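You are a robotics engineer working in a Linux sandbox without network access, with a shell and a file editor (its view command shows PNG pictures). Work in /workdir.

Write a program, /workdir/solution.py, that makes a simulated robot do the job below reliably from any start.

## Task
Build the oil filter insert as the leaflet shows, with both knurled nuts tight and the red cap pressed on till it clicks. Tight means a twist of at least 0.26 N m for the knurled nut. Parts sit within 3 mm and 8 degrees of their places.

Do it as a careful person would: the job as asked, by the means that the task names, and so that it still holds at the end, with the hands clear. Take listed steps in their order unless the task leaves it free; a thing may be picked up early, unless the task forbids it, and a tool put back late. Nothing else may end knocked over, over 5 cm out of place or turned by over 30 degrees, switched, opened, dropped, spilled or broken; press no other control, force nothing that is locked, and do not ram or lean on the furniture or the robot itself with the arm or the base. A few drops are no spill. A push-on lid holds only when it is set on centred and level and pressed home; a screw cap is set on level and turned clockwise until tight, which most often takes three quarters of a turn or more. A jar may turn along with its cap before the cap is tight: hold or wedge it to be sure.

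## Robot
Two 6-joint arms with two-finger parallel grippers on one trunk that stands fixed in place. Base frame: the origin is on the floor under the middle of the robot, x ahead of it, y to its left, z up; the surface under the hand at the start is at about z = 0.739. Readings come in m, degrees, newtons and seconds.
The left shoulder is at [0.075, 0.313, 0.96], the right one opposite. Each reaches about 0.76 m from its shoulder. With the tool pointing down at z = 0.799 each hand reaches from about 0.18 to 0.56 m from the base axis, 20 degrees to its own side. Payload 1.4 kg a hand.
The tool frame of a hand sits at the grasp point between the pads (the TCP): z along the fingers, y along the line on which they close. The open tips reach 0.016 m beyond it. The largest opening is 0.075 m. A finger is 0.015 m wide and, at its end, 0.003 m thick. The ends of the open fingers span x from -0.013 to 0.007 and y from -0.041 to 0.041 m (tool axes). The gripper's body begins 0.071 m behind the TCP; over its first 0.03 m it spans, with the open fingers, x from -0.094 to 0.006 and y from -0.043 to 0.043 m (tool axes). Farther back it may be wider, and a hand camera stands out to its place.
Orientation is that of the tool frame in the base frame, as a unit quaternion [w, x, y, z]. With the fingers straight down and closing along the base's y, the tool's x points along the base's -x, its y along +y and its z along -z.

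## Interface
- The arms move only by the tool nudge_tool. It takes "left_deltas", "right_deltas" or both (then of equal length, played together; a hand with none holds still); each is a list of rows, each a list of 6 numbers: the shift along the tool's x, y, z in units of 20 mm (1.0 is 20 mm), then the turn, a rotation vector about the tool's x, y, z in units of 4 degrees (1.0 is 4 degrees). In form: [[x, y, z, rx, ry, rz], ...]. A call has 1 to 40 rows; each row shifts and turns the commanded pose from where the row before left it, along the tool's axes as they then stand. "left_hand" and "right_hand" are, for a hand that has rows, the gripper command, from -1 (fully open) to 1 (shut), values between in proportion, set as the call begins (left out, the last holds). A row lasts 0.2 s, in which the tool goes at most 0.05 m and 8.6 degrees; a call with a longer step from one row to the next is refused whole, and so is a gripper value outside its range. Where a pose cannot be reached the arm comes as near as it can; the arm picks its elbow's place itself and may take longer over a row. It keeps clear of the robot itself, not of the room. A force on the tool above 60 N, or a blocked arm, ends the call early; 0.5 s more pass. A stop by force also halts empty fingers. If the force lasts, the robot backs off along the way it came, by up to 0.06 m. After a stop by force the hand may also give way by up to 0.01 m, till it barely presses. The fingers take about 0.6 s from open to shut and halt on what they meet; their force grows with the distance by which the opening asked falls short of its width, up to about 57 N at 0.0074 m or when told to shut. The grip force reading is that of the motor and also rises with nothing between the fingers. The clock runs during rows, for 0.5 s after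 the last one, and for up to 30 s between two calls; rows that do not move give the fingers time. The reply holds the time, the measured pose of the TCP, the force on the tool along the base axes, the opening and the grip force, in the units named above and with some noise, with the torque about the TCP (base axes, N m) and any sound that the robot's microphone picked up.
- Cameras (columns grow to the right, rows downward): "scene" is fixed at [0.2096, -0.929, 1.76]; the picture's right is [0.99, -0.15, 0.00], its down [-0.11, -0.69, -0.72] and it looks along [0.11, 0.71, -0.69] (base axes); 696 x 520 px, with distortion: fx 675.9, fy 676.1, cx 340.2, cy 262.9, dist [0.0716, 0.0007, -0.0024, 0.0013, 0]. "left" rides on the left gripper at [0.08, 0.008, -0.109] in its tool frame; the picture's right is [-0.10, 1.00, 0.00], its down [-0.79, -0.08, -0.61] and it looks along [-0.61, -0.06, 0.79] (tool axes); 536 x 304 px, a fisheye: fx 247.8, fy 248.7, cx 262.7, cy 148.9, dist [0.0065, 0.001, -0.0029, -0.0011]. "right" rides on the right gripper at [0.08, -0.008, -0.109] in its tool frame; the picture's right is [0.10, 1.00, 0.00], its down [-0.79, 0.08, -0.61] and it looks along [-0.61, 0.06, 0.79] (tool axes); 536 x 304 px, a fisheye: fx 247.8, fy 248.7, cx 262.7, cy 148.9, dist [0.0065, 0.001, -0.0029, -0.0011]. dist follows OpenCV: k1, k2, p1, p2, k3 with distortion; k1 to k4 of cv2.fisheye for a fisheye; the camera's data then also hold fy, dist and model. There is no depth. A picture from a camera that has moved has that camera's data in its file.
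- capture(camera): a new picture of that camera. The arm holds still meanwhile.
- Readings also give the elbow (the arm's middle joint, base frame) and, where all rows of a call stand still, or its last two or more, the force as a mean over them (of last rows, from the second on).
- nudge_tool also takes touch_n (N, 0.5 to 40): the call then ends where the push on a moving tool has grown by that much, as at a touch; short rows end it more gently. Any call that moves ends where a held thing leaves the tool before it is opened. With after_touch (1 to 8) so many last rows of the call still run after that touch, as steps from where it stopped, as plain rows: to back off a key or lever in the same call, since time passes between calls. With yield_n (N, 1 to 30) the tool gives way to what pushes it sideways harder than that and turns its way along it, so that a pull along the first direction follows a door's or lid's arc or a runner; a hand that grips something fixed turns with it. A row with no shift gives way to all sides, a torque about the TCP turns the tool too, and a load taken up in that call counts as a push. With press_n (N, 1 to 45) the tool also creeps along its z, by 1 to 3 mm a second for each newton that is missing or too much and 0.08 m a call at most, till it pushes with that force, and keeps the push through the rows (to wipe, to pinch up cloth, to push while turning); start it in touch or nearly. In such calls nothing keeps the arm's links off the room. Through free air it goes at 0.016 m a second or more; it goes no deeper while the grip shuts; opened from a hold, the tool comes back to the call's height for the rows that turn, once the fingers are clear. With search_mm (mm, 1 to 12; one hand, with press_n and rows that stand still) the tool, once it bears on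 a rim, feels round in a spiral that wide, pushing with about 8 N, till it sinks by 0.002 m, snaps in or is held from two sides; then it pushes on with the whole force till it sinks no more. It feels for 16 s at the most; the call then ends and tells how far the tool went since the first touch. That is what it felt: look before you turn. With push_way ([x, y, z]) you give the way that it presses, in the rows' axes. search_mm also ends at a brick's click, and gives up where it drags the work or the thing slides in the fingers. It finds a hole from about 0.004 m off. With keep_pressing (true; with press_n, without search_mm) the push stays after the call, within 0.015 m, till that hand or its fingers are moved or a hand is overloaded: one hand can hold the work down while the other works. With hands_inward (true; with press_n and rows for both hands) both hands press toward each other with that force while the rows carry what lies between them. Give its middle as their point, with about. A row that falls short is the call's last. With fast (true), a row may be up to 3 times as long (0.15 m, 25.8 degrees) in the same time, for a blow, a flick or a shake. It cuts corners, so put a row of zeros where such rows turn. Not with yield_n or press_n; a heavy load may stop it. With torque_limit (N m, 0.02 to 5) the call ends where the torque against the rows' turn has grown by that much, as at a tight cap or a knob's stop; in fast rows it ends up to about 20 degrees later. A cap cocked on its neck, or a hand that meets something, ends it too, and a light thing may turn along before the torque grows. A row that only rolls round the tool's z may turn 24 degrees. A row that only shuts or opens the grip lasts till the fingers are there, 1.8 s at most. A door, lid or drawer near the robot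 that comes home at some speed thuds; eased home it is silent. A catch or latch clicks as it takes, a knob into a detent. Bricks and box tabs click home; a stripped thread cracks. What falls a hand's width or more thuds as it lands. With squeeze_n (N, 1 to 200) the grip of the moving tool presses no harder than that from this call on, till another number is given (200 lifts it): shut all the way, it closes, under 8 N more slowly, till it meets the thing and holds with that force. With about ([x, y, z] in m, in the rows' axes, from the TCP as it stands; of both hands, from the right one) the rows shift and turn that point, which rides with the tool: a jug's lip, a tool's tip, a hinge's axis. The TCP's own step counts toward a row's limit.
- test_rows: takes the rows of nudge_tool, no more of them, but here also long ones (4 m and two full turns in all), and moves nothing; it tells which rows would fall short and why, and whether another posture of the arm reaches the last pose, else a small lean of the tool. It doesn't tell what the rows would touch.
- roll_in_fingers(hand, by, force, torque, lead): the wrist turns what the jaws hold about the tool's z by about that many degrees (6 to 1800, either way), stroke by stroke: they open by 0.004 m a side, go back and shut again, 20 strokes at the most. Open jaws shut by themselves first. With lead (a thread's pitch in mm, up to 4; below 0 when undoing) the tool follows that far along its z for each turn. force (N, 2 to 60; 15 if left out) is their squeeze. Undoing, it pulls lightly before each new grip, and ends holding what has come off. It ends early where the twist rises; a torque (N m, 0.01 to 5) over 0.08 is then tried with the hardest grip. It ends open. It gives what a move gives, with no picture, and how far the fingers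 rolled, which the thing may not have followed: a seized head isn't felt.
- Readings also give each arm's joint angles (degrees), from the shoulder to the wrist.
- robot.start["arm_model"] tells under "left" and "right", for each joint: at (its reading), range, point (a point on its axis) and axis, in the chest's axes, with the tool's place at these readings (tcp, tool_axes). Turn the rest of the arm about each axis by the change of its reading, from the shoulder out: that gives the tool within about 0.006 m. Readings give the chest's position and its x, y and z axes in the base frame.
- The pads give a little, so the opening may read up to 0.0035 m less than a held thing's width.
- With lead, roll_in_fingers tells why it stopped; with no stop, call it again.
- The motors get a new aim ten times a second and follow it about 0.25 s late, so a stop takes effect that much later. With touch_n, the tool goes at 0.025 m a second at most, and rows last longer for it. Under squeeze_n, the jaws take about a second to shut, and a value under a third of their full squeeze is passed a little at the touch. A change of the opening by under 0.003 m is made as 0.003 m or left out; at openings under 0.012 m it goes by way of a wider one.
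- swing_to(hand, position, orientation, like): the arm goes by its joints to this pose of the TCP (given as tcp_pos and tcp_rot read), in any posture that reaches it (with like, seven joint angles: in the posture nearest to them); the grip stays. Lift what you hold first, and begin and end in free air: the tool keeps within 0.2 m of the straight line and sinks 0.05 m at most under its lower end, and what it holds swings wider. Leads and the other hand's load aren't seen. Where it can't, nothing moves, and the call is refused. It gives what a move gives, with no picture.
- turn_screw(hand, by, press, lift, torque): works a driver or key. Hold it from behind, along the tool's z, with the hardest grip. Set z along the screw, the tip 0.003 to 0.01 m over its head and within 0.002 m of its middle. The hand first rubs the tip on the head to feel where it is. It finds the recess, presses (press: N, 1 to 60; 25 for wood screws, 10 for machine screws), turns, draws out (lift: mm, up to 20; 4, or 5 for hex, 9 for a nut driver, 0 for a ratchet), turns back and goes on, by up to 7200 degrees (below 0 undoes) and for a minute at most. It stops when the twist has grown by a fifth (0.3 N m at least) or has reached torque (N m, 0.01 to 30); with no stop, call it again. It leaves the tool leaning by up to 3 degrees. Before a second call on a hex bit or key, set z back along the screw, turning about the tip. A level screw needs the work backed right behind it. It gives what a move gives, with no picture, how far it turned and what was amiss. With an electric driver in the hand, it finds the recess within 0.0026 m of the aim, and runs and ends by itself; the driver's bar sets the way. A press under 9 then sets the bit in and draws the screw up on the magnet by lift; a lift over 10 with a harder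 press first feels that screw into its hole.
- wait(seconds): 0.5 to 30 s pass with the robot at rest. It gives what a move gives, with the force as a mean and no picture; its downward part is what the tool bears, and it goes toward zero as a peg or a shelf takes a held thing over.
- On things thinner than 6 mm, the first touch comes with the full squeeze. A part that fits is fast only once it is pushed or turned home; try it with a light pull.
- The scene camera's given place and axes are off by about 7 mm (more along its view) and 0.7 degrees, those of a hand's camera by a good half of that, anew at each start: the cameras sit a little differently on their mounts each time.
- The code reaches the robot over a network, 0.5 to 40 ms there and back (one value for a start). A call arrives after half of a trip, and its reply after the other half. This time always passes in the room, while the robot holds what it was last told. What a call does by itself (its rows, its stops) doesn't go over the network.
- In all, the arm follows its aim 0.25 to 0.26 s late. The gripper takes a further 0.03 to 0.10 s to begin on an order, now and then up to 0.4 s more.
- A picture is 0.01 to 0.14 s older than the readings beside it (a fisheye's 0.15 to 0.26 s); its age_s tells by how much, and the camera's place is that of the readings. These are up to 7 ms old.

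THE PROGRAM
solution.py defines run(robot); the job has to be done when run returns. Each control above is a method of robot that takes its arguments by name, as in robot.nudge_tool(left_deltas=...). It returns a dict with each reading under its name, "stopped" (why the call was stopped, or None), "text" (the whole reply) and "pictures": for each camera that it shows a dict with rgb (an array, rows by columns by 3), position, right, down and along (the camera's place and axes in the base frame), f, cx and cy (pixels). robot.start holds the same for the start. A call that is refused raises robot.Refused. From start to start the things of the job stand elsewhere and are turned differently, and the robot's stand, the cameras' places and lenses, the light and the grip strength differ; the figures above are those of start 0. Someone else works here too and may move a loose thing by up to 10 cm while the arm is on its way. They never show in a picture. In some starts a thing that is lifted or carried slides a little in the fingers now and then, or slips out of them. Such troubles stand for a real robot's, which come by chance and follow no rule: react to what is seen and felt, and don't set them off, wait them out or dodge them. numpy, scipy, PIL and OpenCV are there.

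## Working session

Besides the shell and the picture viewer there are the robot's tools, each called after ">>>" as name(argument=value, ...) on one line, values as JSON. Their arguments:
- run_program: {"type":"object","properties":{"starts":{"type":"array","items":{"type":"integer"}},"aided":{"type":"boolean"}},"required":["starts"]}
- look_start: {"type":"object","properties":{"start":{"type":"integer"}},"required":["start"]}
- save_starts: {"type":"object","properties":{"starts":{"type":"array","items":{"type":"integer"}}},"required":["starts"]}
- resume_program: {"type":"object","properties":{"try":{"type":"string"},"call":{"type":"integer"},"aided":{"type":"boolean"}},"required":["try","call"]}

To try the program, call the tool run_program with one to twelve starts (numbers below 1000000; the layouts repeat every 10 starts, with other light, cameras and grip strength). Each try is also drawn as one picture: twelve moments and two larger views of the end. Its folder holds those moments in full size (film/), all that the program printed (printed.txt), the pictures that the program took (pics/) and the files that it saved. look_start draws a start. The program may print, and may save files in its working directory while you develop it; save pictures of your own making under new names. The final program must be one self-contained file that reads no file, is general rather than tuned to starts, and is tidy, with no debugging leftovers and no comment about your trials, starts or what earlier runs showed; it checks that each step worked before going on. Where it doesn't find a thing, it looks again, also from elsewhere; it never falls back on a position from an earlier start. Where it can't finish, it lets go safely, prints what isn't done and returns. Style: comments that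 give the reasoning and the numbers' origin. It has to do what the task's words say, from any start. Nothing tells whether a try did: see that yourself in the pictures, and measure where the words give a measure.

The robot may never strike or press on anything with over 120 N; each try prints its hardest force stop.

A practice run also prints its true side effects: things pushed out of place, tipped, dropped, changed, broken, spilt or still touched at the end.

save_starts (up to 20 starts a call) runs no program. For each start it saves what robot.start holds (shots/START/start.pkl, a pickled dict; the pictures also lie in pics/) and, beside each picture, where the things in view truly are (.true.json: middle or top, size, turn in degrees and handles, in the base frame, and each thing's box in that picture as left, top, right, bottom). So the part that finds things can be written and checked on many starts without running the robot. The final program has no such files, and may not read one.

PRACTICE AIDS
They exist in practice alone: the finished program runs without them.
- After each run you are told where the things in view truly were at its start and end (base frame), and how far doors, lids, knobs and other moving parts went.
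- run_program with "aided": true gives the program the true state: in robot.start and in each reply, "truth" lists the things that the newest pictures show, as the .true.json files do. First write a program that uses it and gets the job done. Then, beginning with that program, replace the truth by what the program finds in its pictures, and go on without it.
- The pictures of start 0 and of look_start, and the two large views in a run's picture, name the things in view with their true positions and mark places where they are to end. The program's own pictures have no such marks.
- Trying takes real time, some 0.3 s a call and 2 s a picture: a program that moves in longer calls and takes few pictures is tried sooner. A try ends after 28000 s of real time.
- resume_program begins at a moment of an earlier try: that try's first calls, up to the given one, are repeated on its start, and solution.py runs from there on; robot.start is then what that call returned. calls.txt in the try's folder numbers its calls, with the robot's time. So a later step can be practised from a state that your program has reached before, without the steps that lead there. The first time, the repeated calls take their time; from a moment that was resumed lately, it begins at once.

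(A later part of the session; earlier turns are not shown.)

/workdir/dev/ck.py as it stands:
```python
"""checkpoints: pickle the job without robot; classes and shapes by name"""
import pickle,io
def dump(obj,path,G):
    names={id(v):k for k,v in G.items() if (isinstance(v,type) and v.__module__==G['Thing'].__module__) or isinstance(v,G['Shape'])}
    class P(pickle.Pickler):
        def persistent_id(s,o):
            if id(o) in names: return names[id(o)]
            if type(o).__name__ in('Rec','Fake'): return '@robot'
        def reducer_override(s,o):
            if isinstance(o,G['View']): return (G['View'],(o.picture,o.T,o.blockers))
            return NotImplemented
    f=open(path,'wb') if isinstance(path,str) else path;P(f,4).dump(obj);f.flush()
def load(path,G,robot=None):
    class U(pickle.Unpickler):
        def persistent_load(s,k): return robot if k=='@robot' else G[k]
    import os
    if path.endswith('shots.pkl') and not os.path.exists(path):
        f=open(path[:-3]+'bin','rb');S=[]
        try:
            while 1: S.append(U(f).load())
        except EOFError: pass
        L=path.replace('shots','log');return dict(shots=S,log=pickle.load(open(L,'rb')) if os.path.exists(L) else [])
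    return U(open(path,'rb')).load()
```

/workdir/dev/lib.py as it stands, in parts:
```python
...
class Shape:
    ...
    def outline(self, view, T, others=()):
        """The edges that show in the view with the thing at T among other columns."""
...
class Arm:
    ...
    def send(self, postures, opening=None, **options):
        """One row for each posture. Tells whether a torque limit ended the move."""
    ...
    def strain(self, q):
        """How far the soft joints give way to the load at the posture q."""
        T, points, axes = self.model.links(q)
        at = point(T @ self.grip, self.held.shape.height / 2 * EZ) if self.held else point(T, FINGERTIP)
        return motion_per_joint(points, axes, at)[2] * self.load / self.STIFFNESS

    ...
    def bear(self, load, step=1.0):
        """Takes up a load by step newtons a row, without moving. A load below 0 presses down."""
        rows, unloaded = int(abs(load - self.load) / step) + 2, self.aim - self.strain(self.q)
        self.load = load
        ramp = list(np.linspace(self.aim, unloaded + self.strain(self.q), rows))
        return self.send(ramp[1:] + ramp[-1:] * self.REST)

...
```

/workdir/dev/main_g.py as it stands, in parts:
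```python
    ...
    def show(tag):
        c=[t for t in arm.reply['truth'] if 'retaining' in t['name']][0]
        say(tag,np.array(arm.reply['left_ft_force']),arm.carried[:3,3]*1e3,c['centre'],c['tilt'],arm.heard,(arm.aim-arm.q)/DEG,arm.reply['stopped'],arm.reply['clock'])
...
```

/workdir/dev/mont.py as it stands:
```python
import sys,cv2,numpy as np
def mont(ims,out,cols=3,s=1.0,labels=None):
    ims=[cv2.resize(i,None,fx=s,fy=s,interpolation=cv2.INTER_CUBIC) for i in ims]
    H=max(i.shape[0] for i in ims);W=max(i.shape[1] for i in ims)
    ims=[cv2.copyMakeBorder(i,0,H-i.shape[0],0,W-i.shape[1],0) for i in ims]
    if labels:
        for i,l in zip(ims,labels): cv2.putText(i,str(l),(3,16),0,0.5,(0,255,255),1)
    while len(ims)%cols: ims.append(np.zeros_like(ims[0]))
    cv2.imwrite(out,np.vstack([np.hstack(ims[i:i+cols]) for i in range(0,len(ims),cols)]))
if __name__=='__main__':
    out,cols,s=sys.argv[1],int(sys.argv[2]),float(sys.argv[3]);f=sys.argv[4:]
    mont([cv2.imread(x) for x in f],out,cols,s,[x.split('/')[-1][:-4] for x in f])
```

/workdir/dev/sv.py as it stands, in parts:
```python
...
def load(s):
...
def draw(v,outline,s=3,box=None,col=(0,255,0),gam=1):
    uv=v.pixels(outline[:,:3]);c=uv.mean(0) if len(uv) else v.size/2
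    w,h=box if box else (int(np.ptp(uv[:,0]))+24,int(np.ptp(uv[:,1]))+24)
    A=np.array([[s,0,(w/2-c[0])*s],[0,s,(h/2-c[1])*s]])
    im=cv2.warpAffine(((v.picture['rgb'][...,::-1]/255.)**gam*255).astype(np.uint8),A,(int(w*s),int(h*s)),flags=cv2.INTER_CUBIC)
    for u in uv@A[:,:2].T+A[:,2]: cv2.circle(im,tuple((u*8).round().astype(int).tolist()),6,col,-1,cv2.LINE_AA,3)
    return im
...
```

>>> resume_program(try="022_start12", call=849, aided=true)

```text
start 12: the program ran to its end; ended at 2049 s after 6 calls; force stops 0; side effects: cf cap is still touched; picture: runs/041_start12/film.png
truly, at the start (base frame, m): filter candle middle [0.449, 0.291, 0.804], turned -92.0 degrees; filter candle middle [0.505, 0.288, 0.804], turned -92.0 degrees; filter candle middle [0.447, 0.235, 0.804], turned -92.0 degrees; filter candle middle [0.503, 0.232, 0.804], turned -92.0 degrees; filter candle middle [0.492, -0.105, 0.804], turned -83.0 degrees; filter candle middle [0.548, -0.098, 0.804], turned -83.0 degrees; filter candle middle [0.5, -0.161, 0.804], turned -83.0 degrees; filter candle middle [0.555, -0.154, 0.804], turned -83.0 degrees; distance tube middle [0.525, 0.481, 0.815], turned -101.0 degrees; distance tube middle [0.503, 0.367, 0.815], turned -101.0 degrees; bronze bush middle [0.426, 0.449, 0.747], turned -129.0 degrees; drive shaft middle [0.514, 0.424, 0.819], turned -101.0 degrees; top plate middle [0.529, -0.278, 0.744], turned -88.0 degrees; gear wheel middle [0.393, -0.076, 0.74], turned 79.0 degrees; retaining cap middle [0.583, 0.219, 0.74], turned 79.0 degrees; knurled nut middle [0.527, -0.04, 0.741], turned 82.0 degrees
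truly, at the end (base frame, m): filter candle middle [0.526, 0.115, 0.82], turned -73.0 degrees; filter candle middle [0.529, 0.019, 0.82], turned 24.0 degrees; filter candle middle [0.506, 0.048, 0.82], turned -133.0 degrees; filter candle middle [0.597, 0.117, 0.82], turned -103.0 degrees; filter candle middle [0.619, 0.088, 0.82], turned -77.0 degrees; filter candle middle [0.62, 0.051, 0.82], turned -68.0 degrees; filter candle middle [0.506, 0.085, 0.82], turned -53.0 degrees; filter candle middle [0.6, 0.02, 0.82], turned -68.0 degrees; distance tube middle [0.564, 0.008, 0.823], turned -134.0 degrees; distance tube middle [0.561, 0.128, 0.823], turned -164.0 degrees; bronze bush middle [0.563, 0.068, 0.77], turned -135.0 degrees; drive shaft middle [0.563, 0.068, 0.839], turned 176.0 degrees; top plate middle [0.562, 0.068, 0.884], turned -88.0 degrees; gear wheel middle [0.563, 0.068, 0.903], turned 91.0 degrees; knurled nut middle [0.565, 0.008, 0.887], turned 4.0 degrees; knurled nut middle [0.562, 0.128, 0.887], turned -51.0 degrees
```

```bash
cd /workdir; cat runs/041_start12/log.txt; cat runs/041_start12/printed.txt | tail -5; cat runs/041_start12/calls.txt | tail -7 | cut -c1-300
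```

```text
8 [ 0.7 -0.6  7.9] [ -1.8   0.8 175.7] [0.563, 0.068, 0.919] 1  [-0.1  3.2  1.5  4.9 -0.3  0. ] None 2035.9
24 [-5.1  2.4  6.1] [ -1.1   0.8 176. ] [0.563, 0.068, 0.919] 1  [-0.1  2.3  3.3  3.4 -0.1  0.2] None 2039.3
30 [-5.1  2.4  5.1] [ -1.8   0.7 175.8] [0.563, 0.068, 0.919] 1  [-0.1  3.   1.9  4.5 -0.3  0. ] None 2042.6
35 [ 6.6 -3.4  9.6] [ -2.2   0.4 176.3] [0.563, 0.068, 0.919] 1  [-0.2  3.   2.1  4.4 -0.6 -0.1] None 2046.0
40 [-1.8 -0.5  8.3] [ -1.3   0.4 174.8] [0.563, 0.068, 0.918] 1 snap [-0.1  3.   1.7  4.9 -0.1  0.2] None 2049.4
the left arm refused a move: row 1 steps farther than a row can; nothing moved [-1.8 -0.5  8.3] [ -1.3   0.4 174.8] [0.563, 0.068, 0.918] 1 snap [-0.1  3.   1.7  4.9 -0.1  0.2] None 2049.4
848 2031.2 s nudge_tool
849 2033.0 s nudge_tool
850 2035.9 s nudge_tool
851 2039.3 s nudge_tool
852 2042.6 s nudge_tool
853 2046.0 s nudge_tool
854 2049.4 s nudge_tool
```

```bash
cd /workdir
cat > tmp/exp.py <<'E'
arm.bear(-6);show(6)
for F in(15,25,33,38,43,48,53,58):
    a=arm.aim;s=arm.strain(arm.q);b=a+s*(F/6-1)
    n=int((F-6)/5)+2
    arm.send(list(np.linspace(a,b,n)[1:])+[b]*2+list(np.linspace(b,a,n)[1:])+[a]*2);show(F)
arm.bear(0);show(0)
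E
```

```text
(no output)
```

>>> resume_program(try="022_start12", call=849, aided=true)

```text
start 12: the program ran to its end; ended at 2061 s after 8 calls; force stops 0; side effects: cf cap is still touched; picture: runs/042_start12/film.png
truly, at the start (base frame, m): filter candle middle [0.449, 0.291, 0.804], turned -92.0 degrees; filter candle middle [0.505, 0.288, 0.804], turned -92.0 degrees; filter candle middle [0.447, 0.235, 0.804], turned -92.0 degrees; filter candle middle [0.503, 0.232, 0.804], turned -92.0 degrees; filter candle middle [0.492, -0.105, 0.804], turned -83.0 degrees; filter candle middle [0.548, -0.098, 0.804], turned -83.0 degrees; filter candle middle [0.5, -0.161, 0.804], turned -83.0 degrees; filter candle middle [0.555, -0.154, 0.804], turned -83.0 degrees; distance tube middle [0.525, 0.481, 0.815], turned -101.0 degrees; distance tube middle [0.503, 0.367, 0.815], turned -101.0 degrees; bronze bush middle [0.426, 0.449, 0.747], turned -129.0 degrees; drive shaft middle [0.514, 0.424, 0.819], turned -101.0 degrees; top plate middle [0.529, -0.278, 0.744], turned -88.0 degrees; gear wheel middle [0.393, -0.076, 0.74], turned 79.0 degrees; retaining cap middle [0.583, 0.219, 0.74], turned 79.0 degrees; knurled nut middle [0.527, -0.04, 0.741], turned 82.0 degrees
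truly, at the end (base frame, m): filter candle middle [0.526, 0.115, 0.82], turned -73.0 degrees; filter candle middle [0.529, 0.019, 0.82], turned 24.0 degrees; filter candle middle [0.506, 0.048, 0.82], turned -133.0 degrees; filter candle middle [0.597, 0.117, 0.82], turned -103.0 degrees; filter candle middle [0.619, 0.088, 0.82], turned -77.0 degrees; filter candle middle [0.62, 0.051, 0.82], turned -68.0 degrees; filter candle middle [0.506, 0.085, 0.82], turned -53.0 degrees; filter candle middle [0.6, 0.02, 0.82], turned -68.0 degrees; distance tube middle [0.564, 0.008, 0.823], turned -134.0 degrees; distance tube middle [0.561, 0.128, 0.823], turned -164.0 degrees; top plate middle [0.562, 0.068, 0.884], turned -88.0 degrees; gear wheel middle [0.563, 0.068, 0.903], turned 90.0 degrees; retaining cap middle [0.563, 0.068, 0.918], turned 64.0 degrees; knurled nut middle [0.565, 0.008, 0.887], turned 4.0 degrees; knurled nut middle [0.562, 0.128, 0.887], turned -51.0 degrees; filter leaflet middle [0.78, 0.171, 0.87], turned -75.0 degrees
```

```bash
cd /workdir; cat runs/042_start12/log.txt; cat runs/042_start12/printed.txt | tail -5
```

```text
6 [ 0.7 -0.6  6. ] [ -1.9   1.1 176.3] [0.562, 0.068, 0.919] 1  [-0.1  2.6  0.9  3.7 -0.2  0.1] None 2035.5
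15 [-3.3  1.8  4.1] [ -2.2   0.5 176.2] [0.562, 0.068, 0.919] 1  [-0.1  2.4  1.2  3.5 -0.4  0. ] None 2037.7
25 [-2.1  0.9  5.4] [ -1.7   1.2 176.1] [0.563, 0.068, 0.919] 1  [-0.1  2.5  0.9  3.7 -0.1  0.1] None 2040.6
33 [ 0.3 -1.3  5.7] [ -1.7   0.8 176.3] [0.563, 0.068, 0.919] 1  [-0.1  2.1  1.7  3.  -0.2  0.1] None 2044.3
38 [-6.5  3.7  2.1] [ -1.5   0.1 175.1] [0.563, 0.068, 0.918] 1 snap [0.  1.9 1.9 3.1 0.1 0.2] None 2048.5
43 [-2.4  1.5  4.1] [ -1.5  -0.1 175.5] [0.563, 0.068, 0.918] 1 snap [ 0.   1.3  3.2  1.9 -0.1  0. ] None 2053.0
48 [-0.3  0.7  4.6] [ -2.    0.2 175.4] [0.562, 0.068, 0.918] 0 snap [ 0.   1.9  2.   2.8 -0.   0.1] None 2057.9
the left arm was stopped in row 12 (left hand): the arm was blocked; the commanded pose is now the measured one [ 3.1 -2.2  6.3] [ -0.9  -0.9 175.5] [0.563, 0.068, 0.918] 0 snap [-0.1  0.   0.   0.   0.1  0. ] stopped in row 12 (left hand): the arm was blocked; the commanded pose is now the measured one 2060.9
```

```bash
cd /workdir
cat > dev/t60.py <<'E'
import sys,re,glob
for f in sorted(glob.glob('/workdir/runs/%s*/log.txt'%sys.argv[1])):
    for l in open(f):
        if 'caught' in l:
            t=l.split()
            out=[]
            for i,w in enumerate(t):
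                if w in('caught','end'): out.append(w[0]+t[i+1].split(',')[2])
            print(f.split('/')[-2][-2:],*t[:2],' '.join(out[:16]))
E
python3 dev/t60.py 033; cat src/a_basics.py | head -120
```

```text
30 426 tube c53.9 c28.5 e0.0
30 780 gear c11.2 e11.0
31 431 tube c123.7 e0.0
31 518 top c2.0 c1.7 c1.8 e2.3
32 137 shaft c3.5 e0.7
32 195 candl c15.7 e19.6 e-0.4
32 293 candl c12.5 e0.7
33 430 tube c45.4 e-0.1
33 518 top c19.9 e1.1
33 777 gear c12.1 e12.7 c12.1 e14.7 c11.5 e16.2 c12.3 e13.6 e0.9
34 grip 32.6,-1.4,10.9 c9.2 c9.6 c9.3 e12.4 c8.8 c8.7 c9.7 e10.6 c8.8 c8.8 c8.8 e10.1 c4.6 c4.5 c4.5 e5.1
35 109 bush c17.3 e22.8 c17.3 e23.0 c18.0 e19.6 c17.6 e21.4 c17.1 e21.4 c17.4 e19.0 c17.0 e18.8 c17.9 e20.6
35 429 candl c16.4 e0.3
35 517 tube c7.9 c6.7 c7.2 e8.7 e0.2
35 664 top c34.0
36 390 tube c22.2 c22.3 c22.3 e23.9 e0.2
37 422 tube c50.4 c1.8 e0.6
38 520 top c37.5 e0.8
39 137 shaft c4.1 c3.9 c4.1 e5.2 c14.8 c14.3 c5.3 e-0.1
"""Builds the oil filter insert: bush, shaft, 8 candles, 2 tubes, top plate, 2 nuts, gear, cap.

The arms' readings are several degrees off, so each arm first calibrates itself on the drilled
base, which is bolted to the bench. All later work is done in the base's frame, here "the world":
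origin on the bench under the middle of the base, y along the line of the two tie rods, z up.
Parts are found and measured by laying their known outlines on the edges in the pictures.
The base is too far off for a hand that points straight down, so every grasp leans; a small
planner chooses the hand, its lean and its heading for reach and clearance.
Lengths are in metres and angles in radians, unless a name or a comment says otherwise.
"""
import collections
import functools
import itertools

import cv2
import numpy as np
from scipy.ndimage import gaussian_filter1d, maximum_filter
from scipy.spatial import ConvexHull
from scipy.spatial.distance import cdist
from scipy.spatial.transform import Rotation

MM = 1e-3
DEG = np.pi / 180
EX, EY, EZ = np.eye(3)
norm = np.linalg.norm


class Trouble(Exception):
    """A step did not work out."""


# ---------------------------------------------------------------- geometry
# A pose is a 4 x 4 matrix; most helpers also take stacks of them.

def unit(v):
    return v / (norm(v, axis=-1, keepdims=True) + 1e-12)


def turn(axis, angle):
    """Rotation matrices about coordinate axis 0, 1 or 2."""
    angle = np.asarray(angle, float)
    i, j = (axis + 1) % 3, (axis + 2) % 3
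    R = np.zeros(angle.shape + (3, 3))
    R[..., axis, axis] = 1
    R[..., i, i] = R[..., j, j] = np.cos(angle)
    R[..., j, i] = np.sin(angle)
    R[..., i, j] = -np.sin(angle)
    return R


def rot_exp(v):
    return cv2.Rodrigues(np.array(v, float))[0]


def rot_log(R):
    return Rotation.from_matrix(R).as_rotvec()


def pose(p=(0, 0, 0), R=np.eye(3)):
    p, R = np.asarray(p, float), np.asarray(R, float)
    T = np.zeros(np.broadcast_shapes(p.shape[:-1], R.shape[:-2]) + (4, 4))
    T[..., :3, :3], T[..., :3, 3], T[..., 3, 3] = R, p, 1
    return T


def inv(T):
    R = np.swapaxes(T[..., :3, :3], -1, -2)
    return pose(-(R @ T[..., :3, 3:])[..., 0], R)


def apply(T, P):
    """Points P (n x 3) carried by each pose of T."""
    return np.asarray(P, float) @ np.swapaxes(T[..., :3, :3], -1, -2) + T[..., None, :3, 3]


def point(T, p):
    return T[..., :3, :3] @ np.asarray(p, float) + T[..., :3, 3]


def shifted(T, d):
    return pose(T[..., :3, 3] + d, T[..., :3, :3])


def moved(T, d):
    """T shifted by d[:3] and turned about its own origin by the rotation vector d[3:]."""
    return pose(T[:3, 3] + d[:3], rot_exp(d[3:]) @ T[:3, :3])


def offset(A, B):
    """The d for which moved(B, d) is A."""
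    return np.r_[A[:3, 3] - B[:3, 3], rot_log(A[:3, :3] @ B[:3, :3].T)]


def upright(p, yaw=0.0):
    return pose(p, turn(2, yaw))


def yaw_of(T):
    return np.arctan2(T[..., 1, 0], T[..., 0, 0])


def lean_of(T):
    return np.arccos(np.clip(T[..., 2, 2], -1, 1))


def wrap(angle, period=2 * np.pi):
    return (angle + period / 2) % period - period / 2


def ring(radius, count, z=0.0, phase=0.0):
    a = phase + np.arange(count) * 2 * np.pi / count
    return np.c_[radius * np.cos(a), radius * np.sin(a), np.full(count, z)]


def grid(*axes):
    return np.stack(np.meshgrid(*axes, indexing="ij"), -1).reshape(-1, len(axes))


def attitude(heading, lean):
    """Tool axes with a level closing line and the fingers leaning from down toward heading."""
```

```bash
cd /workdir; cat src/b_vision.py; cat dev/t58.py
```

```text
# ---------------------------------------------------------------- pictures

def sample(image, uv):
    """Bilinear reading of an image at any array of pixel positions."""
    flat = uv.reshape(-1, 2).astype(np.float32)
    rows = np.zeros((-(-max(len(flat), 1) // 512) * 512, 2), np.float32)
    rows[:len(flat)] = flat
    out = cv2.remap(image, rows.reshape(-1, 512, 2), None, cv2.INTER_LINEAR,
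                    borderMode=cv2.BORDER_REPLICATE)
    return out.reshape((-1,) + image.shape[2:])[:len(flat)].reshape(uv.shape[:-1] + image.shape[2:])


def given_pose(picture):
    U, _, V = np.linalg.svd(np.array([picture["right"], picture["down"], picture["along"]]).T)
    return pose(picture["position"], U @ V)


class View:
    """A picture with its camera's pose T, and the convex pieces of the hand that block it."""

    def __init__(self, picture, T, blockers=()):
        self.picture, self.T, self.blockers = picture, T, blockers
        self.focus = np.array([picture["f"], picture["fy"]])
        self.middle = np.array([picture["cx"], picture["cy"]])
        self.dist = np.array(picture["dist"])
        self.size = np.array(picture["rgb"].shape[1::-1])

    @property
    @functools.lru_cache(6)
    def light(self):
        """Blur spreads light, not grey values: only in linear light does an edge stay in place."""
        return cv2.LUT(np.asarray(self.picture["rgb"], np.uint8), np.float32(np.linspace(0, 1, 256) ** 2.2))

    @property
    def eye(self):
        return self.T[:3, 3]

    def pixels(self, P):
        """Where points show, by the fisheye model of OpenCV."""
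        X = (P - self.eye) @ self.T[:3, :3]
        r = np.hypot(X[..., 0], X[..., 1]) + 1e-12
        t = np.arctan2(r, X[..., 2])
        s, k = np.minimum(t * t, 2.0), self.dist
        xy = X[..., :2] * (t * (1 + s * (k[0] + s * (k[1] + s * (k[2] + s * k[3])))) / r)[..., None]
        return xy * self.focus + self.middle

    def pixel_rates(self, P):
        """Pixels of the points, and how they move per metre (n x 2 x 3)."""
        uv = self.pixels(P)
        return uv, np.stack([(self.pixels(P + 1e-5 * e) - uv) * 1e5 for e in np.eye(3)], -1)

    def framed(self, uv, border=2.0):
        inside = ((uv > border) & (uv < self.size - 1 - border)).all(-1)
        return inside & (norm(uv - self.size / 2, axis=-1) < self.size[0] / 2 - border)  # black corners

    @functools.lru_cache(6)
    def slopes(self):
        """Relative change of each colour per pixel, across and down."""
        soft = cv2.GaussianBlur(self.light, (0, 0), 0.8)
        level = cv2.GaussianBlur(self.light, (0, 0), 1.5) + DARKNESS
        return [cv2.Sobel(soft, -1, *d, scale=1 / 8) / level for d in ((1, 0), (0, 1))]

    def sees(self, P, columns=()):
        """Which points are in the picture and not behind the hand or one of the columns."""
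        seen = self.framed(self.pixels(P))
        P = P[seen]
        way = self.eye - P
        free = ~pierces(P, way, np.reshape(columns, (-1, 8))).any(1)
        for planes in self.blockers:
            planes = planes @ inv(self.T)
            start, rate = planes[:, :3] @ P.T + planes[:, 3:], planes[:, :3] @ way.T
            cut = -start / np.where(abs(rate) < 1e-9, 1e-9, rate)
            enter = np.where(rate <= -1e-9, cut, 0).max(0, initial=0)
            free &= enter >= np.where(rate > -1e-9, cut, 1).min(0, initial=1)
        seen[seen] = free
        return seen


DARKNESS = 0.012  # linear light below which a picture is mostly grain


def pierces(P, way, columns):
    """Whether the stretch from P to P + way runs through each column (foot, axis, height, radius)."""
    foot, axis, height, radius = columns[:, :3], columns[:, 3:6], columns[:, 6], columns[:, 7]
    z, dz = P @ axis.T - (foot * axis).sum(1), way @ axis.T
    dz = np.where(abs(dz) < 1e-9, 1e-9, dz)
    a = (way * way).sum(1, keepdims=True) - dz * dz + 1e-12
    b = (P * way).sum(1, keepdims=True) - way @ foot.T - z * dz
    square = b * b - a * (cdist(P, foot, "sqeuclidean") - z * z - radius ** 2)
    root = np.sqrt(np.maximum(square, 0))
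    enter = np.maximum(np.maximum((-b - root) / a, np.minimum(-z / dz, (height - z) / dz)), 0)
    leave = np.minimum(np.minimum((-b + root) / a, np.maximum(-z / dz, (height - z) / dz)), 1)
    return (square > 0) & (enter < leave)


# An outline is an array with a row for each point on an edge: its place (3), the edge's
# direction (3), the direction out of the thing (3), and whether it is brighter outside (1),
# darker (-1) or may be either (0).

def circle_edge(radius, z, centre=(0, 0), brighter=0, pitch=2 * MM):
    out = ring(1.0, int(np.clip(2 * np.pi * radius / pitch, 12, 90)))
    return np.c_[out * radius + [*centre, z], np.cross(EZ, out), out, np.full(len(out), brighter)]


def line_edge(a, b, out, brighter=0, pitch=2.5 * MM):
    a, b = np.asarray(a, float), np.asarray(b, float)
    count = int(np.clip(norm(b - a) / pitch, 2, 30))
    t = (np.arange(count)[:, None] + 0.5) / count
    return np.c_[a + t * (b - a), np.tile(np.r_[unit(b - a), out, brighter], (count, 1))]


def box_edge(half, z, brighter=0, pitch=2.5 * MM):
    corners = np.array([[1, 1, 0], [-1, 1, 0], [-1, -1, 0], [1, -1, 0], [1, 1, 0]]) * [*half, 0] + z * EZ
    return np.vstack([line_edge(a, b, np.cross(unit(b - a), EZ), brighter, pitch)
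                      for a, b in zip(corners, corners[1:])])


def carried(T, outline):
    R = T[:3, :3].T
    return np.c_[apply(T, outline[:, :3]), outline[:, 3:6] @ R, outline[:, 6:9] @ R, outline[:, 9]]


def carry_columns(T, columns):
    return np.c_[apply(T, columns[:, :3]), columns[:, 3:6] @ T[:3, :3].T, columns[:, 6:]]


def across(view, outline):
    """Pixels of an outline, its outward normals in the picture, and the pixels' rates."""
    uv, rates = view.pixel_rates(outline[:, :3])
    along = unit((rates @ outline[:, 3:6, None])[..., 0])
    normal = np.c_[-along[:, 1], along[:, 0]]
    outward = ((rates @ outline[:, 6:9, None])[..., 0] * normal).sum(1)
    return uv, normal * np.where(outward < 0, -1, 1)[:, None], rates


def find_edges(view, outline, window):
    """How many pixels outside of each outline point the picture's edge lies, how surely (0 to 1),
    and how many pixels the point moves that way per metre."""
    uv, normal, rates = across(view, outline)
    steps = np.arange(-window - 3, window + 3.01, 0.5)
    line = uv[:, None] + normal[:, None] * steps[:, None]
    beside = (normal[:, ::-1] * [1, -1])[:, None] * 0.8
    profile = sample(view.light, np.array([line - beside, line, line + beside])).mean(0)
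    level = profile.mean(1, keepdims=True)
    level = (level + level.mean(2, keepdims=True)) / 2 + DARKNESS
    slope = 2 * gaussian_filter1d(profile / level, 1.5, axis=1, order=1)
    size = np.sqrt((slope ** 2).mean(2))
    peak = (size[:, 1:-1] > size[:, :-2]) & (size[:, 1:-1] >= size[:, 2:])
    peak &= (slope.mean(2)[:, 1:-1] * outline[:, 9:] >= 0) & (abs(steps[1:-1]) <= window)
    # A step of a tenth in brightness gives 0.04 a pixel, which is just above grain and wood figure.
    sure = size[:, 1:-1] ** 2 / (size[:, 1:-1] ** 2 + 0.05 ** 2) * peak
    best = (sure * size[:, 1:-1] ** 0.5 * np.exp(-(steps[1:-1] / window) ** 2)).argmax(1)
    row = np.arange(len(uv))
    a, b, c = (size[row, best + k] for k in range(3))
    found = steps[best + 1] + 0.25 * np.clip((a - c) / np.minimum(a - 2 * b + c, -1e-9), -2, 2)
    return found, sure[row, best], (normal[:, :, None] * rates).sum(1)


def edge_strength(view, uv, normal, brighter):
    """0 to 1: how clear an edge with this normal the picture has at each pixel position."""
    gx, gy = (sample(s, uv) for s in view.slopes())
    nx, ny = normal[..., :1].astype(np.float32), normal[..., 1:].astype(np.float32)
    slope, cross = gx * nx + gy * ny, gy * nx - gx * ny
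    size = np.maximum((slope ** 2 - 2 * cross ** 2).mean(-1), 0)
    return size / (size + 0.07 ** 2) * (slope.mean(-1) * brighter >= 0) * view.framed(uv)


def best_pose(views, outline_of, T, poses):
    """The one of the poses, all near T, at which the outline meets the most edges, and their share."""
    total, count = np.zeros(len(poses)), 0
    for view in views:
        outline = outline_of(view, T)
        outline = outline[::len(outline) // 120 + 1]
        if len(outline):
            _, normal, _ = across(view, outline)
            uv = view.pixels(apply(poses @ inv(T), outline[:, :3]))
            total += edge_strength(view, uv, normal, outline[:, 9]).sum(1)
            count += len(outline)
    return poses[total.argmax()] if count else T, total.max() / max(count, 1)


class Fit:
    """Lays an outline on the edges in the views, starting at the pose start.

    outline_of(view, T) gives the visible outline; prior is the inverse covariance (6 x 6) of the
    pose about expected. Afterwards T is the pose, support the share of the outline that has an
    edge within a pixel, and H and g are the normal equations of the pictures alone at T.
    """
    PIXEL = 0.45  # neighbouring points err together, so this is about twice their scatter

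    def __init__(self, views, outline_of, expected, prior, start=None, windows=(5, 3, 2, 1.5, 1.5)):
        self.T = expected if start is None else start
        self.H, self.g, self.support, self.count = np.zeros((6, 6)), np.zeros(6), 0.0, 0
        for window in windows:
            rows = []
            for view in views:
                outline = outline_of(view, self.T)
                if len(outline):
                    found, sure, rate = find_edges(view, outline, window)
                    rows.append(np.c_[found, sure, rate, np.cross(outline[:, :3] - self.T[:3, 3], rate)])
            if not rows:
                return
            rows = np.vstack(rows)
            found, sure, J = rows[:, 0], rows[:, 1], rows[:, 2:]
            pull, step = prior @ offset(expected, self.T), np.zeros(6)
            for scale in np.linspace(0.8, 0.4, 5) * window:
                weight = sure / (1 + ((found - J @ step) / scale) ** 2) ** 2 / self.PIXEL ** 2
                self.H = J.T @ (J * weight[:, None])
                step = np.linalg.solve(self.H + prior, J.T @ (weight * found) + pull)
            self.T = moved(self.T, step)
            left = found - J @ step
            self.g = J.T @ (weight * left)
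            self.count, self.support = len(left), float((sure * (abs(left) < 1)).mean())


def belief(shift, tilt, R=np.eye(3)):
    """Inverse covariance of a pose from its spreads along and about the axes R."""
    P = np.zeros((6, 6))
    P[:3, :3] = R / np.broadcast_to(shift, 3) ** 2 @ R.T
    P[3:, 3:] = R / np.broadcast_to(tilt, 3) ** 2 @ R.T
    return P


class Chart:
    """The views laid flat on the level plane at height z and averaged.

    Only what lies at that height falls on the same spot in all of them. An edge is kept as a
    complex number with twice its normal's angle, so that it adds up whichever side is brighter.
    """
    STEP, BLOCK = 1.25 * MM, 4  # a pixel covers 1.4 mm of the bench from 0.35 m

    def __init__(self, views, low, high, z, columns=()):
        axes = [np.arange(a, b, self.STEP * self.BLOCK) for a, b in zip(low, high)]
        self.corner = np.array(low) - self.STEP * (self.BLOCK - 1) / 2
        spots = grid(*axes, [z])
        fine = lambda a: cv2.resize(a.reshape(*map(len, axes), -1).astype(np.float32), None,
                                    fx=self.BLOCK, fy=self.BLOCK)
        self.edges, self.colour, total = 0j, 0.0, 0.5  # a spot that only one view shows counts for less
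        for view in views:
            way = view.eye - spots
            weight = fine(view.sees(spots, columns) * np.clip(way[:, 2] * 0.4 ** 3 / norm(way, axis=1) ** 4, 0, 2))
            flat = np.log(cv2.GaussianBlur(sample(view.light, fine(view.pixels(spots))), (0, 0), 0.6) + DARKNESS)
            slope = (cv2.Scharr(flat, -1, 0, 1) + 1j * cv2.Scharr(flat, -1, 1, 0)) / 32
            edge = (slope * slope).mean(2)
            self.edges += weight * edge / (abs(edge) + 0.08 ** 2)
            self.colour += weight[..., None] * flat
            total += weight
        self.edges /= total
        self.colour /= total[..., None]

    def mean_at(self, field, points, weights=1.0):
        """For each cell, the weighted mean of a field at these points about it."""
        cells = np.round(points[:, :2] / self.STEP).astype(int)
        reach = abs(cells).max()
        stencil = np.zeros((2 * reach + 1, 2 * reach + 1), np.float32)
        np.add.at(stencil, tuple(reach + cells.T), weights / len(cells))
        return cv2.filter2D(np.float32(field), -1, stencil, borderType=cv2.BORDER_CONSTANT)

    def edges_met(self, outline):
        normals = (outline[:, 6] + 1j * outline[:, 7]) ** 2
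        return self.mean_at(self.edges.real, outline, normals.real) + self.mean_at(self.edges.imag, outline, normals.imag)

    def painted(self, spots, hue):
        return self.mean_at(np.clip(self.colour @ hue, 0, 1), spots)

    def peaks(self, score_of, yaws, count, apart):
        """The upright poses that score best; score_of(T) scores all cells for the turn T."""
        best, best_yaw = np.zeros((2, *self.edges.shape))
        for yaw in yaws:
            score = score_of(upright((0, 0, 0), yaw))
            best_yaw[score > best] = yaw
            best = np.maximum(best, score)
        cells = np.argwhere(best == maximum_filter(best, 2 * int(apart / self.STEP) + 1))
        cells = cells[np.argsort(-best[tuple(cells.T)])[:count]]
        return [upright([*(self.corner + cell * self.STEP), 0], best_yaw[tuple(cell)]) for cell in cells]
from sv import *
import sys
D=ck.load('../tmp/sq.pkl',vars(lib))
def faces(levels):
    E=[]
    for (z0,a),(z1,b) in zip(levels,levels[1:]):
        c=np.array([[a,-a,z0],[a,a,z0],[b,b,z1],[b,-b,z1]])*MM;out=unit(np.array([z1-z0,0,a-b]))
        E+=[line_edge(c[k-1],c[k],out,0,.7*MM) for k in range(3)]
    return np.vstack([carried(upright((0,0,0),y*DEG),np.vstack(E)) for y in(0,90,180,270)])
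PIN=Shape('pin',[(1,11,4.5,4.5),(15,24,2.5,2.5)],sides=[1],circles=[(-.5,17.5)])
for lv in eval(sys.argv[1]):
    F=faces(lv);E=[];ims=[];sup=[];M=[]
    for name,v,held,yaw in D:
        col=held[0].columns(held[1],MM) if held else np.zeros((0,8))
        def o(v,T):
            e=carried(T,F);e=e[((v.eye-e[:,:3])*e[:,6:9]).sum(1)>0];return e[v.sees(e[:,:3],np.vstack([col,PIN.columns(T)[1:]]))]
        T0=pose(.1625*EZ);o0=lambda v,T:PIN.outline(v,T,col)
        T1=Fit([v],o0,T0,belief([1.5*MM,1.5*MM,.7*MM],2e-3),best_pose([v],o0,T0,shifted(T0,level_shifts(3*MM)))[0]).T
        prior=belief([.3*MM,.3*MM,.1*MM],[2e-3,2e-3,3*DEG])
        fs=[Fit([v],o,T1@upright((0,0,0),y*DEG),prior,windows=(2,1.5)) for y in range(0,90,6)]
        f=max(fs,key=lambda f:f.support);e=lambda f:wrap(yaw_of(f.T)/DEG-yaw,90)
        M.append(max([f.support for f in fs if abs(e(f))<5]+[0])-max(f.support for f in fs if abs(e(f))>7))
        E.append(e(f));sup.append(f.support);ims.append(draw(v,o(v,f.T),5,(40,44)))
    print(lv,np.round(E).astype(int),np.round(np.array(M)*100).astype(int),'%.3f'%np.mean(sup))
mont(ims,'../tmp/m.png',7,labels=[d[0] for d in D])
```

```bash
cd /workdir; grep -m1 bush runs/033_start35/log.txt | grep -v stock | cut -c1-700; grep "109 bush" runs/033_start35/log.txt | cut -c1-900; echo; grep -A1 "780 gear" runs/033_start30/log.txt | cut -c1-700; echo; cat dev/show.py; cat dev/t50.py; cat dev/sv.py
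```

```text
109 bush l 20/23  seen 0.9,0.7,0.2 74 at -0.6,-0.7,-0.4 grip 1.5,-0.5,-1.2 67  grip -0.3,0.0,3.9 80 B hover -0.9,0.5,18.0 caught -0.8,0.2,17.3 end 1.8,-2.5,22.8 grip -0.5,-0.0,0.6 78  hover -1.1,0.3,19.1 caught 1.3,-1.0,17.3 end 2.5,-1.5,23.0 grip -0.2,0.0,0.0 72  hover -0.2,-0.5,20.0 caught -0.0,-0.4,18.0 end -1.2,-0.3,19.6 grip 0.1,-0.1,-0.2 71  hover -0.5,-0.7,21.6 caught 1.1,0.1,17.6 end 2.9,-1.7,21.4 grip 0.2,0.1,-0.2 77  hover -0.7,0.4,18.3 caught 0.6,-0.4,17.1 end 2.5,-1.9,21.4 grip -0.1,-0.0,0.0 80  hover 0.4,0.7,19.4 caught -0.3,0.3,17.4 end 2.4,-0.9,19.0 grip 0.1,-0.0,-0.1 82  hover -0.7,0.5,17.6 caught 1.5,-1.0,17.0 end 1.8,-1.6,18.8 grip -0.2,0.1,-0.0 79  hover -0.1,-0.2,20.1 caught 1.2,-0.6,17.9 end 2.2,-0.1,20.6 grip 0.1,-0.1,-0.1 80  hover -0.0,-0.0,19.8 caught 2.1,-0.1,18.1 end 0.7,0.1,19.7 grip 0.1,0.2,-0.0 80  hover 0.2,-1.0,19.8 caught 1.0,0.0,16.4 end -0.1,-0.4,18.1 g

780 gear l 20/8  seen 1.0,-0.3,0.0 90 at -0.4,-0.5,0.2 grip 0.1,-0.4,-0.2 90  grip 0.0,0.0,-0.0 90  hover 0.9,0.5,14.3 caught 6.8,-4.9,11.2 end 6.9,-4.9,11.0 grip 3.9,-0.2,9.8 38  TROUBLE 808 the gear does not sit right in the fingers
 grip 3.5,-0.7,10.6 42  TROUBLE 811 the gear does not sit right in the fingers

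"""show.py run n1 n2 ... : shots with overlays"""
from sv import *
import sys
d=ck.load('../runs/%s/shots.pkl'%sys.argv[1],vars(lib));ims=[];L=[]
print([s['n'] for s in d['shots']])
for s in d['shots']:
    if str(s['n']) in sys.argv[2:]:
        v=s['view'];v.T=s['T0'];TH=s['things']
        out=[sh.outline(v,T,np.vstack([a.columns(shifted(b,-2*MM*EZ),MM) for a,b in TH if b is not T and not (sh is BASE and a is BASE_FOOT)])) for sh,T in TH]
        im=cv2.resize(((v.picture['rgb'][...,::-1]/255.)**.7*255).astype(np.uint8),None,fx=1.8,fy=1.8,interpolation=cv2.INTER_CUBIC)
        for u in (v.pixels(np.vstack(out)[:,:3])+.5)*1.8-.5: cv2.circle(im,tuple((u*8).round().astype(int).tolist()),5,(0,255,0),-1,cv2.LINE_AA,3)
        ims.append(im);L.append(s['n'])
        if os.environ.get('TR'): print(s['n'],[(t['name'],t['centre'],t.get('yaw'),{k:x for k,x in t.items() if k not in('name','centre','yaw','box','size')}) for t in s['truth'] or [] if any(k in t['name'] for k in os.environ['TR'].split(','))])
if ims: mont(ims,'../tmp/m.png',2,labels=L)
import pickle,sys
run=sys.argv[1];lo,hi=map(int,sys.argv[2:4]);names=sys.argv[4].split(',');last=None
for n,k,a,r in pickle.load(open('../runs/%s/log.pkl'%run,'rb')):
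    if lo<=n<=hi and r.get('truth'):
        cur=[(t['centre'],t.get('yaw'),t.get('tilt')) for t in r['truth'] if any(w in t['name'] for w in names)]
        if cur!=last: print(n,k[:5],*cur)
        last=cur
import os;os.environ['OMP_NUM_THREADS']='1'
import lib,time,pickle
from lib import *
from mont import mont
np.set_printoptions(precision=2,suppress=True,linewidth=200)
SC=np.r_[[1e3]*3,[1/DEG]*3]
def load(s):
    d=pickle.load(open(f'/workdir/runs/009_start{s}/survey.pkl','rb'))
    V=[View(*v) for v in d['views']];M=[]
    for m in d['models']:
        a=ArmModel.__new__(ArmModel);a.__dict__=m;M.append(a)
    F=[np.array([.06,.3,.96]),np.array([.06,-.3,.96])];a,b=M[0].stand[:3,3],M[1].stand[:3,3]
    yaw=np.arctan2(*(a-b)[[1,0]])-np.pi/2;W=upright((a+b)/2,yaw)@pose(-(F[0]+F[1])/2)
    if os.path.exists('/workdir/tmp/W.pkl'): W=pickle.load(open('/workdir/tmp/W.pkl','rb'))[s];yaw=yaw_of(W)
    tr=[(t['name'],point(W,t['centre']),t.get('yaw',0)*DEG+yaw) for t in d['truth']]
    return V,M,W,tr,d
def draw(v,outline,s=3,box=None,col=(0,255,0),gam=1):
    uv=v.pixels(outline[:,:3]);c=uv.mean(0) if len(uv) else v.size/2
    w,h=box if box else (int(np.ptp(uv[:,0]))+24,int(np.ptp(uv[:,1]))+24)
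    A=np.array([[s,0,(w/2-c[0])*s],[0,s,(h/2-c[1])*s]])
    im=cv2.warpAffine(((v.picture['rgb'][...,::-1]/255.)**gam*255).astype(np.uint8),A,(int(w*s),int(h*s)),flags=cv2.INTER_CUBIC)
    for u in uv@A[:,:2].T+A[:,2]: cv2.circle(im,tuple((u*8).round().astype(int).tolist()),6,col,-1,cv2.LINE_AA,3)
    return im
def side(v,c,w,lo,hi,s=4,axis=EZ,gam=.7,marks=True):
    """picture laid on the upright plane through c facing the camera; s px per mm"""
    x=unit(np.cross(c-v.eye,axis));us=np.arange(-w,w,1/s)*MM;zs=np.arange(hi,lo,-1/s)*MM
    P=c+us[None,:,None]*x+zs[:,None,None]*axis
    im=cv2.remap(((v.picture['rgb'][...,::-1]/255.)**gam*255).astype(np.uint8),v.pixels(P).astype(np.float32),None,cv2.INTER_CUBIC)
    for z in range(int(np.ceil(lo/10))*10,int(hi),10):
        y=int((hi-z)*s);cv2.line(im,(0,y),(8,y),(0,255,255));cv2.putText(im,str(z),(9,y+4),0,.35,(0,255,255))
    e=v.eye-c-axis*(lo+hi)/2e3;cv2.putText(im,'d%d e%d'%(norm(e)*1e3,np.arcsin(e@axis/norm(e))/DEG),(40,12),0,.4,(255,255,0));return im
import ck
def bench(s,cls=None,path=None):
    cls=cls or Bench;b=cls.__new__(cls);b.__dict__=ck.load(path or f'/workdir/tmp/ck{s}.pkl',vars(lib));return b
def world_of(SH):
    P=[t['centre'] for x in SH[len(SH)//3:] for t in x['truth'] or [] if 'filter c' in t['name'] and not t.get('tilt')]
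    B=[t['centre'] for x in SH[6:] for t in x['truth'] or [] if 'bronze bush' in t['name']];c=np.median(B,0)
    P=np.unique(P,axis=0);P=P[abs(norm((P-c)[:,:2],axis=1)-.06)<.003];P=P[abs(P[:,2]-c[2]-.05)<.002];a=np.arctan2(*(P-c)[:,[1,0]].T)
    yaw=np.angle(np.exp(10j*(a-np.pi/2)).mean())/10;k=np.round((a-np.pi/2-yaw)/(36*DEG)).astype(int)%10
    o=(P[:,:2]-STATIONS[k]@turn(2,yaw)[:2,:2].T).mean(0);return inv(upright([*o,P[:,2].mean()-.0875],yaw))
```

```bash
cd /workdir/dev; cat t37.py; cat t40.py; python3 t50.py 033_start35 109 140 bush | cut -c1-100; ls ../runs/033_start35 | head -30
```

```text
from sv import *
import sys
NM={BUSH:'bronze bush',SHAFT:'drive shaft',CANDLE:'filter c',TUBE:'distance',PLATE:'top plate',NUT:'knurled',GEAR:'gear',CAP:'retaining'}
E={}
for run in sys.argv[1:]:
    d=ck.load('../runs/%s/shots.pkl'%run,vars(lib));SH=d['shots']
    # world from the seated candles' truth
    P=[t['centre'] for x in SH[-12:] for t in x['truth'] or [] if 'filter c' in t['name'] and not t.get('tilt')]
    B=[t['centre'] for x in SH[6:] for t in x['truth'] or [] if 'bronze bush' in t['name']];c=np.median(B,0)
    P=np.unique(P,axis=0);P=P[abs(norm((P-c)[:,:2],axis=1)-.06)<.003];a=np.arctan2(*(P-c)[:,[1,0]].T)
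    yaw=np.angle(np.exp(10j*(a-np.pi/2)).mean())/10;k=np.round((a-np.pi/2-yaw)/(36*DEG)).astype(int)%10
    o=(P[:,:2]-STATIONS[k]@turn(2,yaw)[:2,:2].T).mean(0);W=inv(upright([*o,P[:,2].mean()-.0875],yaw))
    for x in SH:
        if x['k'] is None: continue
        S,T=x['things'][x['k']]
        if norm(T[:2,3])>.07: continue
        T=x['view'].T@inv(x['T0'])@T;m=point(T,S.height/2*EZ)
        tr=[point(W,t['centre'])-m for t in x['truth'] or [] if NM[S] in t['name']]
        if not tr: continue
        e=min(tr,key=norm);f=unit(x['tool'][:3,2]*[1,1,0])
        E.setdefault(S.name,[]).append((int(run[-2:].strip('t')),x['n'],e@f*1e3,e@np.cross(EZ,f)*1e3,e[2]*1e3,abs(x['view'].T-x['T0']).max()>1e-6,x['arm']=='left'))
np.set_printoptions(precision=1)
for k,v in E.items():
    v=np.array(v);v=v[abs(v[:,2:5]).max(1)<12];print(k,len(v),'mean',v[:,2:5].mean(0),'sd',v[:,2:5].std(0),'based',v[:,5].mean())
    if k=='candle': print('  based',v[v[:,5]>0,2:5].std(0),'not',v[v[:,5]==0,2:5].mean(0),v[v[:,5]==0,2:5].std(0))
    if k in os.environ.get('V','').split(','): print(v)
"""refit held parts at hover and compare with truth"""
from sv import *
import sys
NM={BUSH:'bronze bush',SHAFT:'drive shaft',CANDLE:'filter c',TUBE:'distance',PLATE:'top plate',NUT:'knurled',GEAR:'gear',CAP:'retaining'}
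def world(SH):
    P=[t['centre'] for x in SH[-22:] for t in x['truth'] or [] if 'filter c' in t['name'] and not t.get('tilt')]
    B=[t['centre'] for x in SH[6:] for t in x['truth'] or [] if 'bronze bush' in t['name']];c=np.median(B,0)
    P=np.unique(P,axis=0);P=P[abs(norm((P-c)[:,:2],axis=1)-.06)<.003];a=np.arctan2(*(P-c)[:,[1,0]].T)
    yaw=np.angle(np.exp(10j*(a-np.pi/2)).mean())/10;k=np.round((a-np.pi/2-yaw)/(36*DEG)).astype(int)%10
    o=(P[:,:2]-STATIONS[k]@turn(2,yaw)[:2,:2].T).mean(0);return inv(upright([*o,P[:,2].mean()-.0875],yaw))
if __name__=='__main__':
  E={}
  for run in sys.argv[1:]:
    d=ck.load('../runs/%s/shots.pkl'%run,vars(lib));SH=d['shots'];W=world(SH)
    for x in SH:
        if x['k'] is None: continue
        S,T=x['things'][x['k']];v=x['view'];D=v.T@inv(x['T0']);T=D@T;tool=D@x['tool']
        tr=[point(W,t['centre'])-point(T,S.height/2*EZ) for t in x['truth'] or [] if NM[S] in t['name']]
        if not tr or norm(min(tr,key=norm))>.02: continue
        T=shifted(T,min(tr,key=norm));f=unit(tool[:3,2]*[1,1,0]);r=[]
        cols=np.vstack([a.columns(shifted(b,-2*MM*EZ),MM) for i,(a,b) in enumerate(x['things']) if i!=x['k']])
        for sw in(0,):
            Fit.SWELL=sw;F=Fit([v],lambda v,T:S.outline(v,T,cols),T,belief(MM,np.array([.7,2,.7])*DEG,tool[:3,:3]))
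            e=(point(F.T,S.height/2*EZ)-point(T,S.height/2*EZ))*1e3;r+=[e@f,e@np.cross(EZ,f),e[2],(F.T-T)[:3,2]@f/DEG]
        E.setdefault(S.name,[]).append(r+[F.support])
  for k,v in E.items(): v=np.array(v);print(k,len(v),'mean',v.mean(0),'sd',v.std(0),'minsup %.2f'%v[:,-1].min())
109 captu ([0.608, 0.251, 0.752], -173.0, 0)
117 nudge ([0.608, 0.25, 0.752], -173.0, 0)
118 nudge ([0.609, 0.25, 0.752], -173.0, 0)
119 nudge ([0.605, 0.25, 0.755], -173.0, 1)
122 nudge ([0.542, 0.017, 0.825], 166.0, 2)
125 nudge ([0.536, 0.019, 0.799], 166.0, 2)
126 nudge ([0.536, 0.019, 0.794], 166.0, 2)
127 nudge ([0.538, 0.018, 0.795], 166.0, 1)
128 nudge ([0.537, 0.018, 0.792], 166.0, 1)
129 nudge ([0.537, 0.017, 0.792], 166.0, 1)
130 nudge ([0.537, 0.016, 0.793], 166.0, 1)
131 nudge ([0.536, 0.016, 0.792], 166.0, 1)
132 nudge ([0.539, 0.015, 0.796], 166.0, 0)
133 nudge ([0.538, 0.017, 0.803], 166.0, 1)
134 nudge ([0.534, 0.019, 0.822], 166.0, 2)
137 nudge ([0.535, 0.019, 0.795], 166.0, 2)
138 nudge ([0.536, 0.02, 0.797], 166.0, 2)
139 nudge ([0.536, 0.019, 0.793], 166.0, 1)
140 nudge ([0.535, 0.019, 0.793], 166.0, 2)
calls.txt
ck1089.pkl
ck109.pkl
ck1189.pkl
ck1289.pkl
ck1389.pkl
ck1489.pkl
ck259.pkl
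ck287.pkl
ck314.pkl
ck346.pkl
ck373.pkl
ck401.pkl
ck429.pkl
ck461.pkl
ck489.pkl
ck517.pkl
ck581.pkl
ck664.pkl
ck789.pkl
ck889.pkl
ck989.pkl
film
film.png
log.pkl
log.txt
pics
printed.txt
shots.bin
solution.py
```

```bash
cd /workdir/dev; python3 t50.py 033_start35 245 262 bush | cut -c1-100 | tail -3; cat > t61.py <<'E'
from sv import *
import sys
d=ck.load('../runs/%s/shots.pkl'%sys.argv[1],vars(lib));ims=[];L=[]
for x in d['shots']:
    if x['k'] is None or not int(sys.argv[2])<=x['n']<=int(sys.argv[3]): continue
    S,T=x['things'][x['k']];v=x['view'];v.T=x['T0']
    ims.append(draw(v,S.outline(v,T),4,(130,110),gam=.7));L.append(x['n'])
mont(ims,'../tmp/m.png',3,labels=L)
E
python3 t61.py 033_start35 115 137
```

```text
252 nudge ([0.54, 0.016, 0.78], 165.0, 2)
253 nudge ([0.54, 0.016, 0.775], 165.0, 2)
256 nudge ([0.54, 0.016, 0.775], 165.0, 0)
```

View /workdir/tmp/m.png

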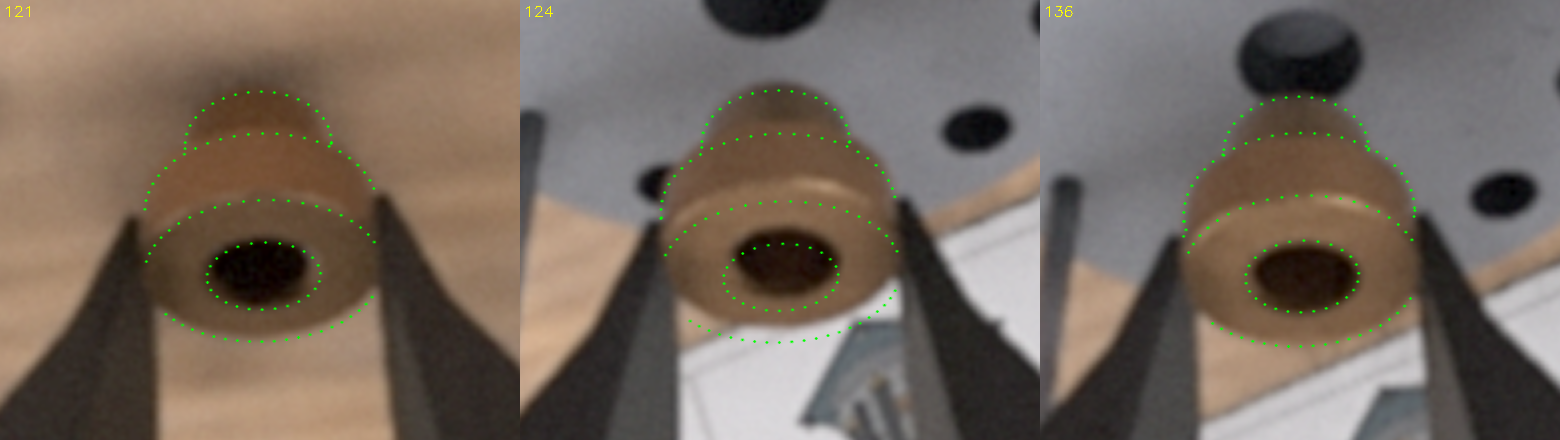

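```bash
cd /workdir/dev; python3 show.py 033_start35 124 136 >/dev/null; head -c 900 ../runs/033_start35/log.txt
```

```text
109 stock 34 leaflet 0.0,0.0,0.0 25.499999999999996 25.000000000000004 429.00000000000006 found cand -71.4,176.8,-0.1 76 found cand -130.4,-195.5,-0.3 74 found shaf -121.5,351.9,0.5 82 slot cand -0.5,-0.4,0.5 83 slot cand -0.4,-0.3,0.5 82 slot cand -0.4,-0.6,0.7 82 slot cand -0.7,-0.3,1.0 80 slot cand -0.4,0.3,0.9 83 slot cand -0.3,0.2,1.0 84 slot cand -0.3,0.4,0.2 89 slot cand -0.3,0.1,1.1 86 slot shaf -0.0,-0.1,-0.7 74 slot tube 0.1,0.1,0.3 83 slot tube -0.2,-0.1,0.3 85 found top  10.4,-357.7,-0.0 93 found gear -175.6,30.1,-0.0 87 found bush 54.3,238.4,-0.3 66 found nut 28.0,176.9,0.3 80 found nut -13.0,-211.7,0.0 79 found cap -163.9,146.7,0.3 74 lacking []
109 bush l 20/23  seen 0.9,0.7,0.2 74 at -0.6,-0.7,-0.4 grip 1.5,-0.5,-1.2 67  grip -0.3,0.0,3.9 80 B hover -0.9,0.5,18.0 caught -0.8,0.2,17.3 end 1.8,-2.5,22.8 grip -0.5,-0.0,0.6 78  hover -1.1,0.3,19.1 caught 1.3,-1.0,17.3 end 2.5
```

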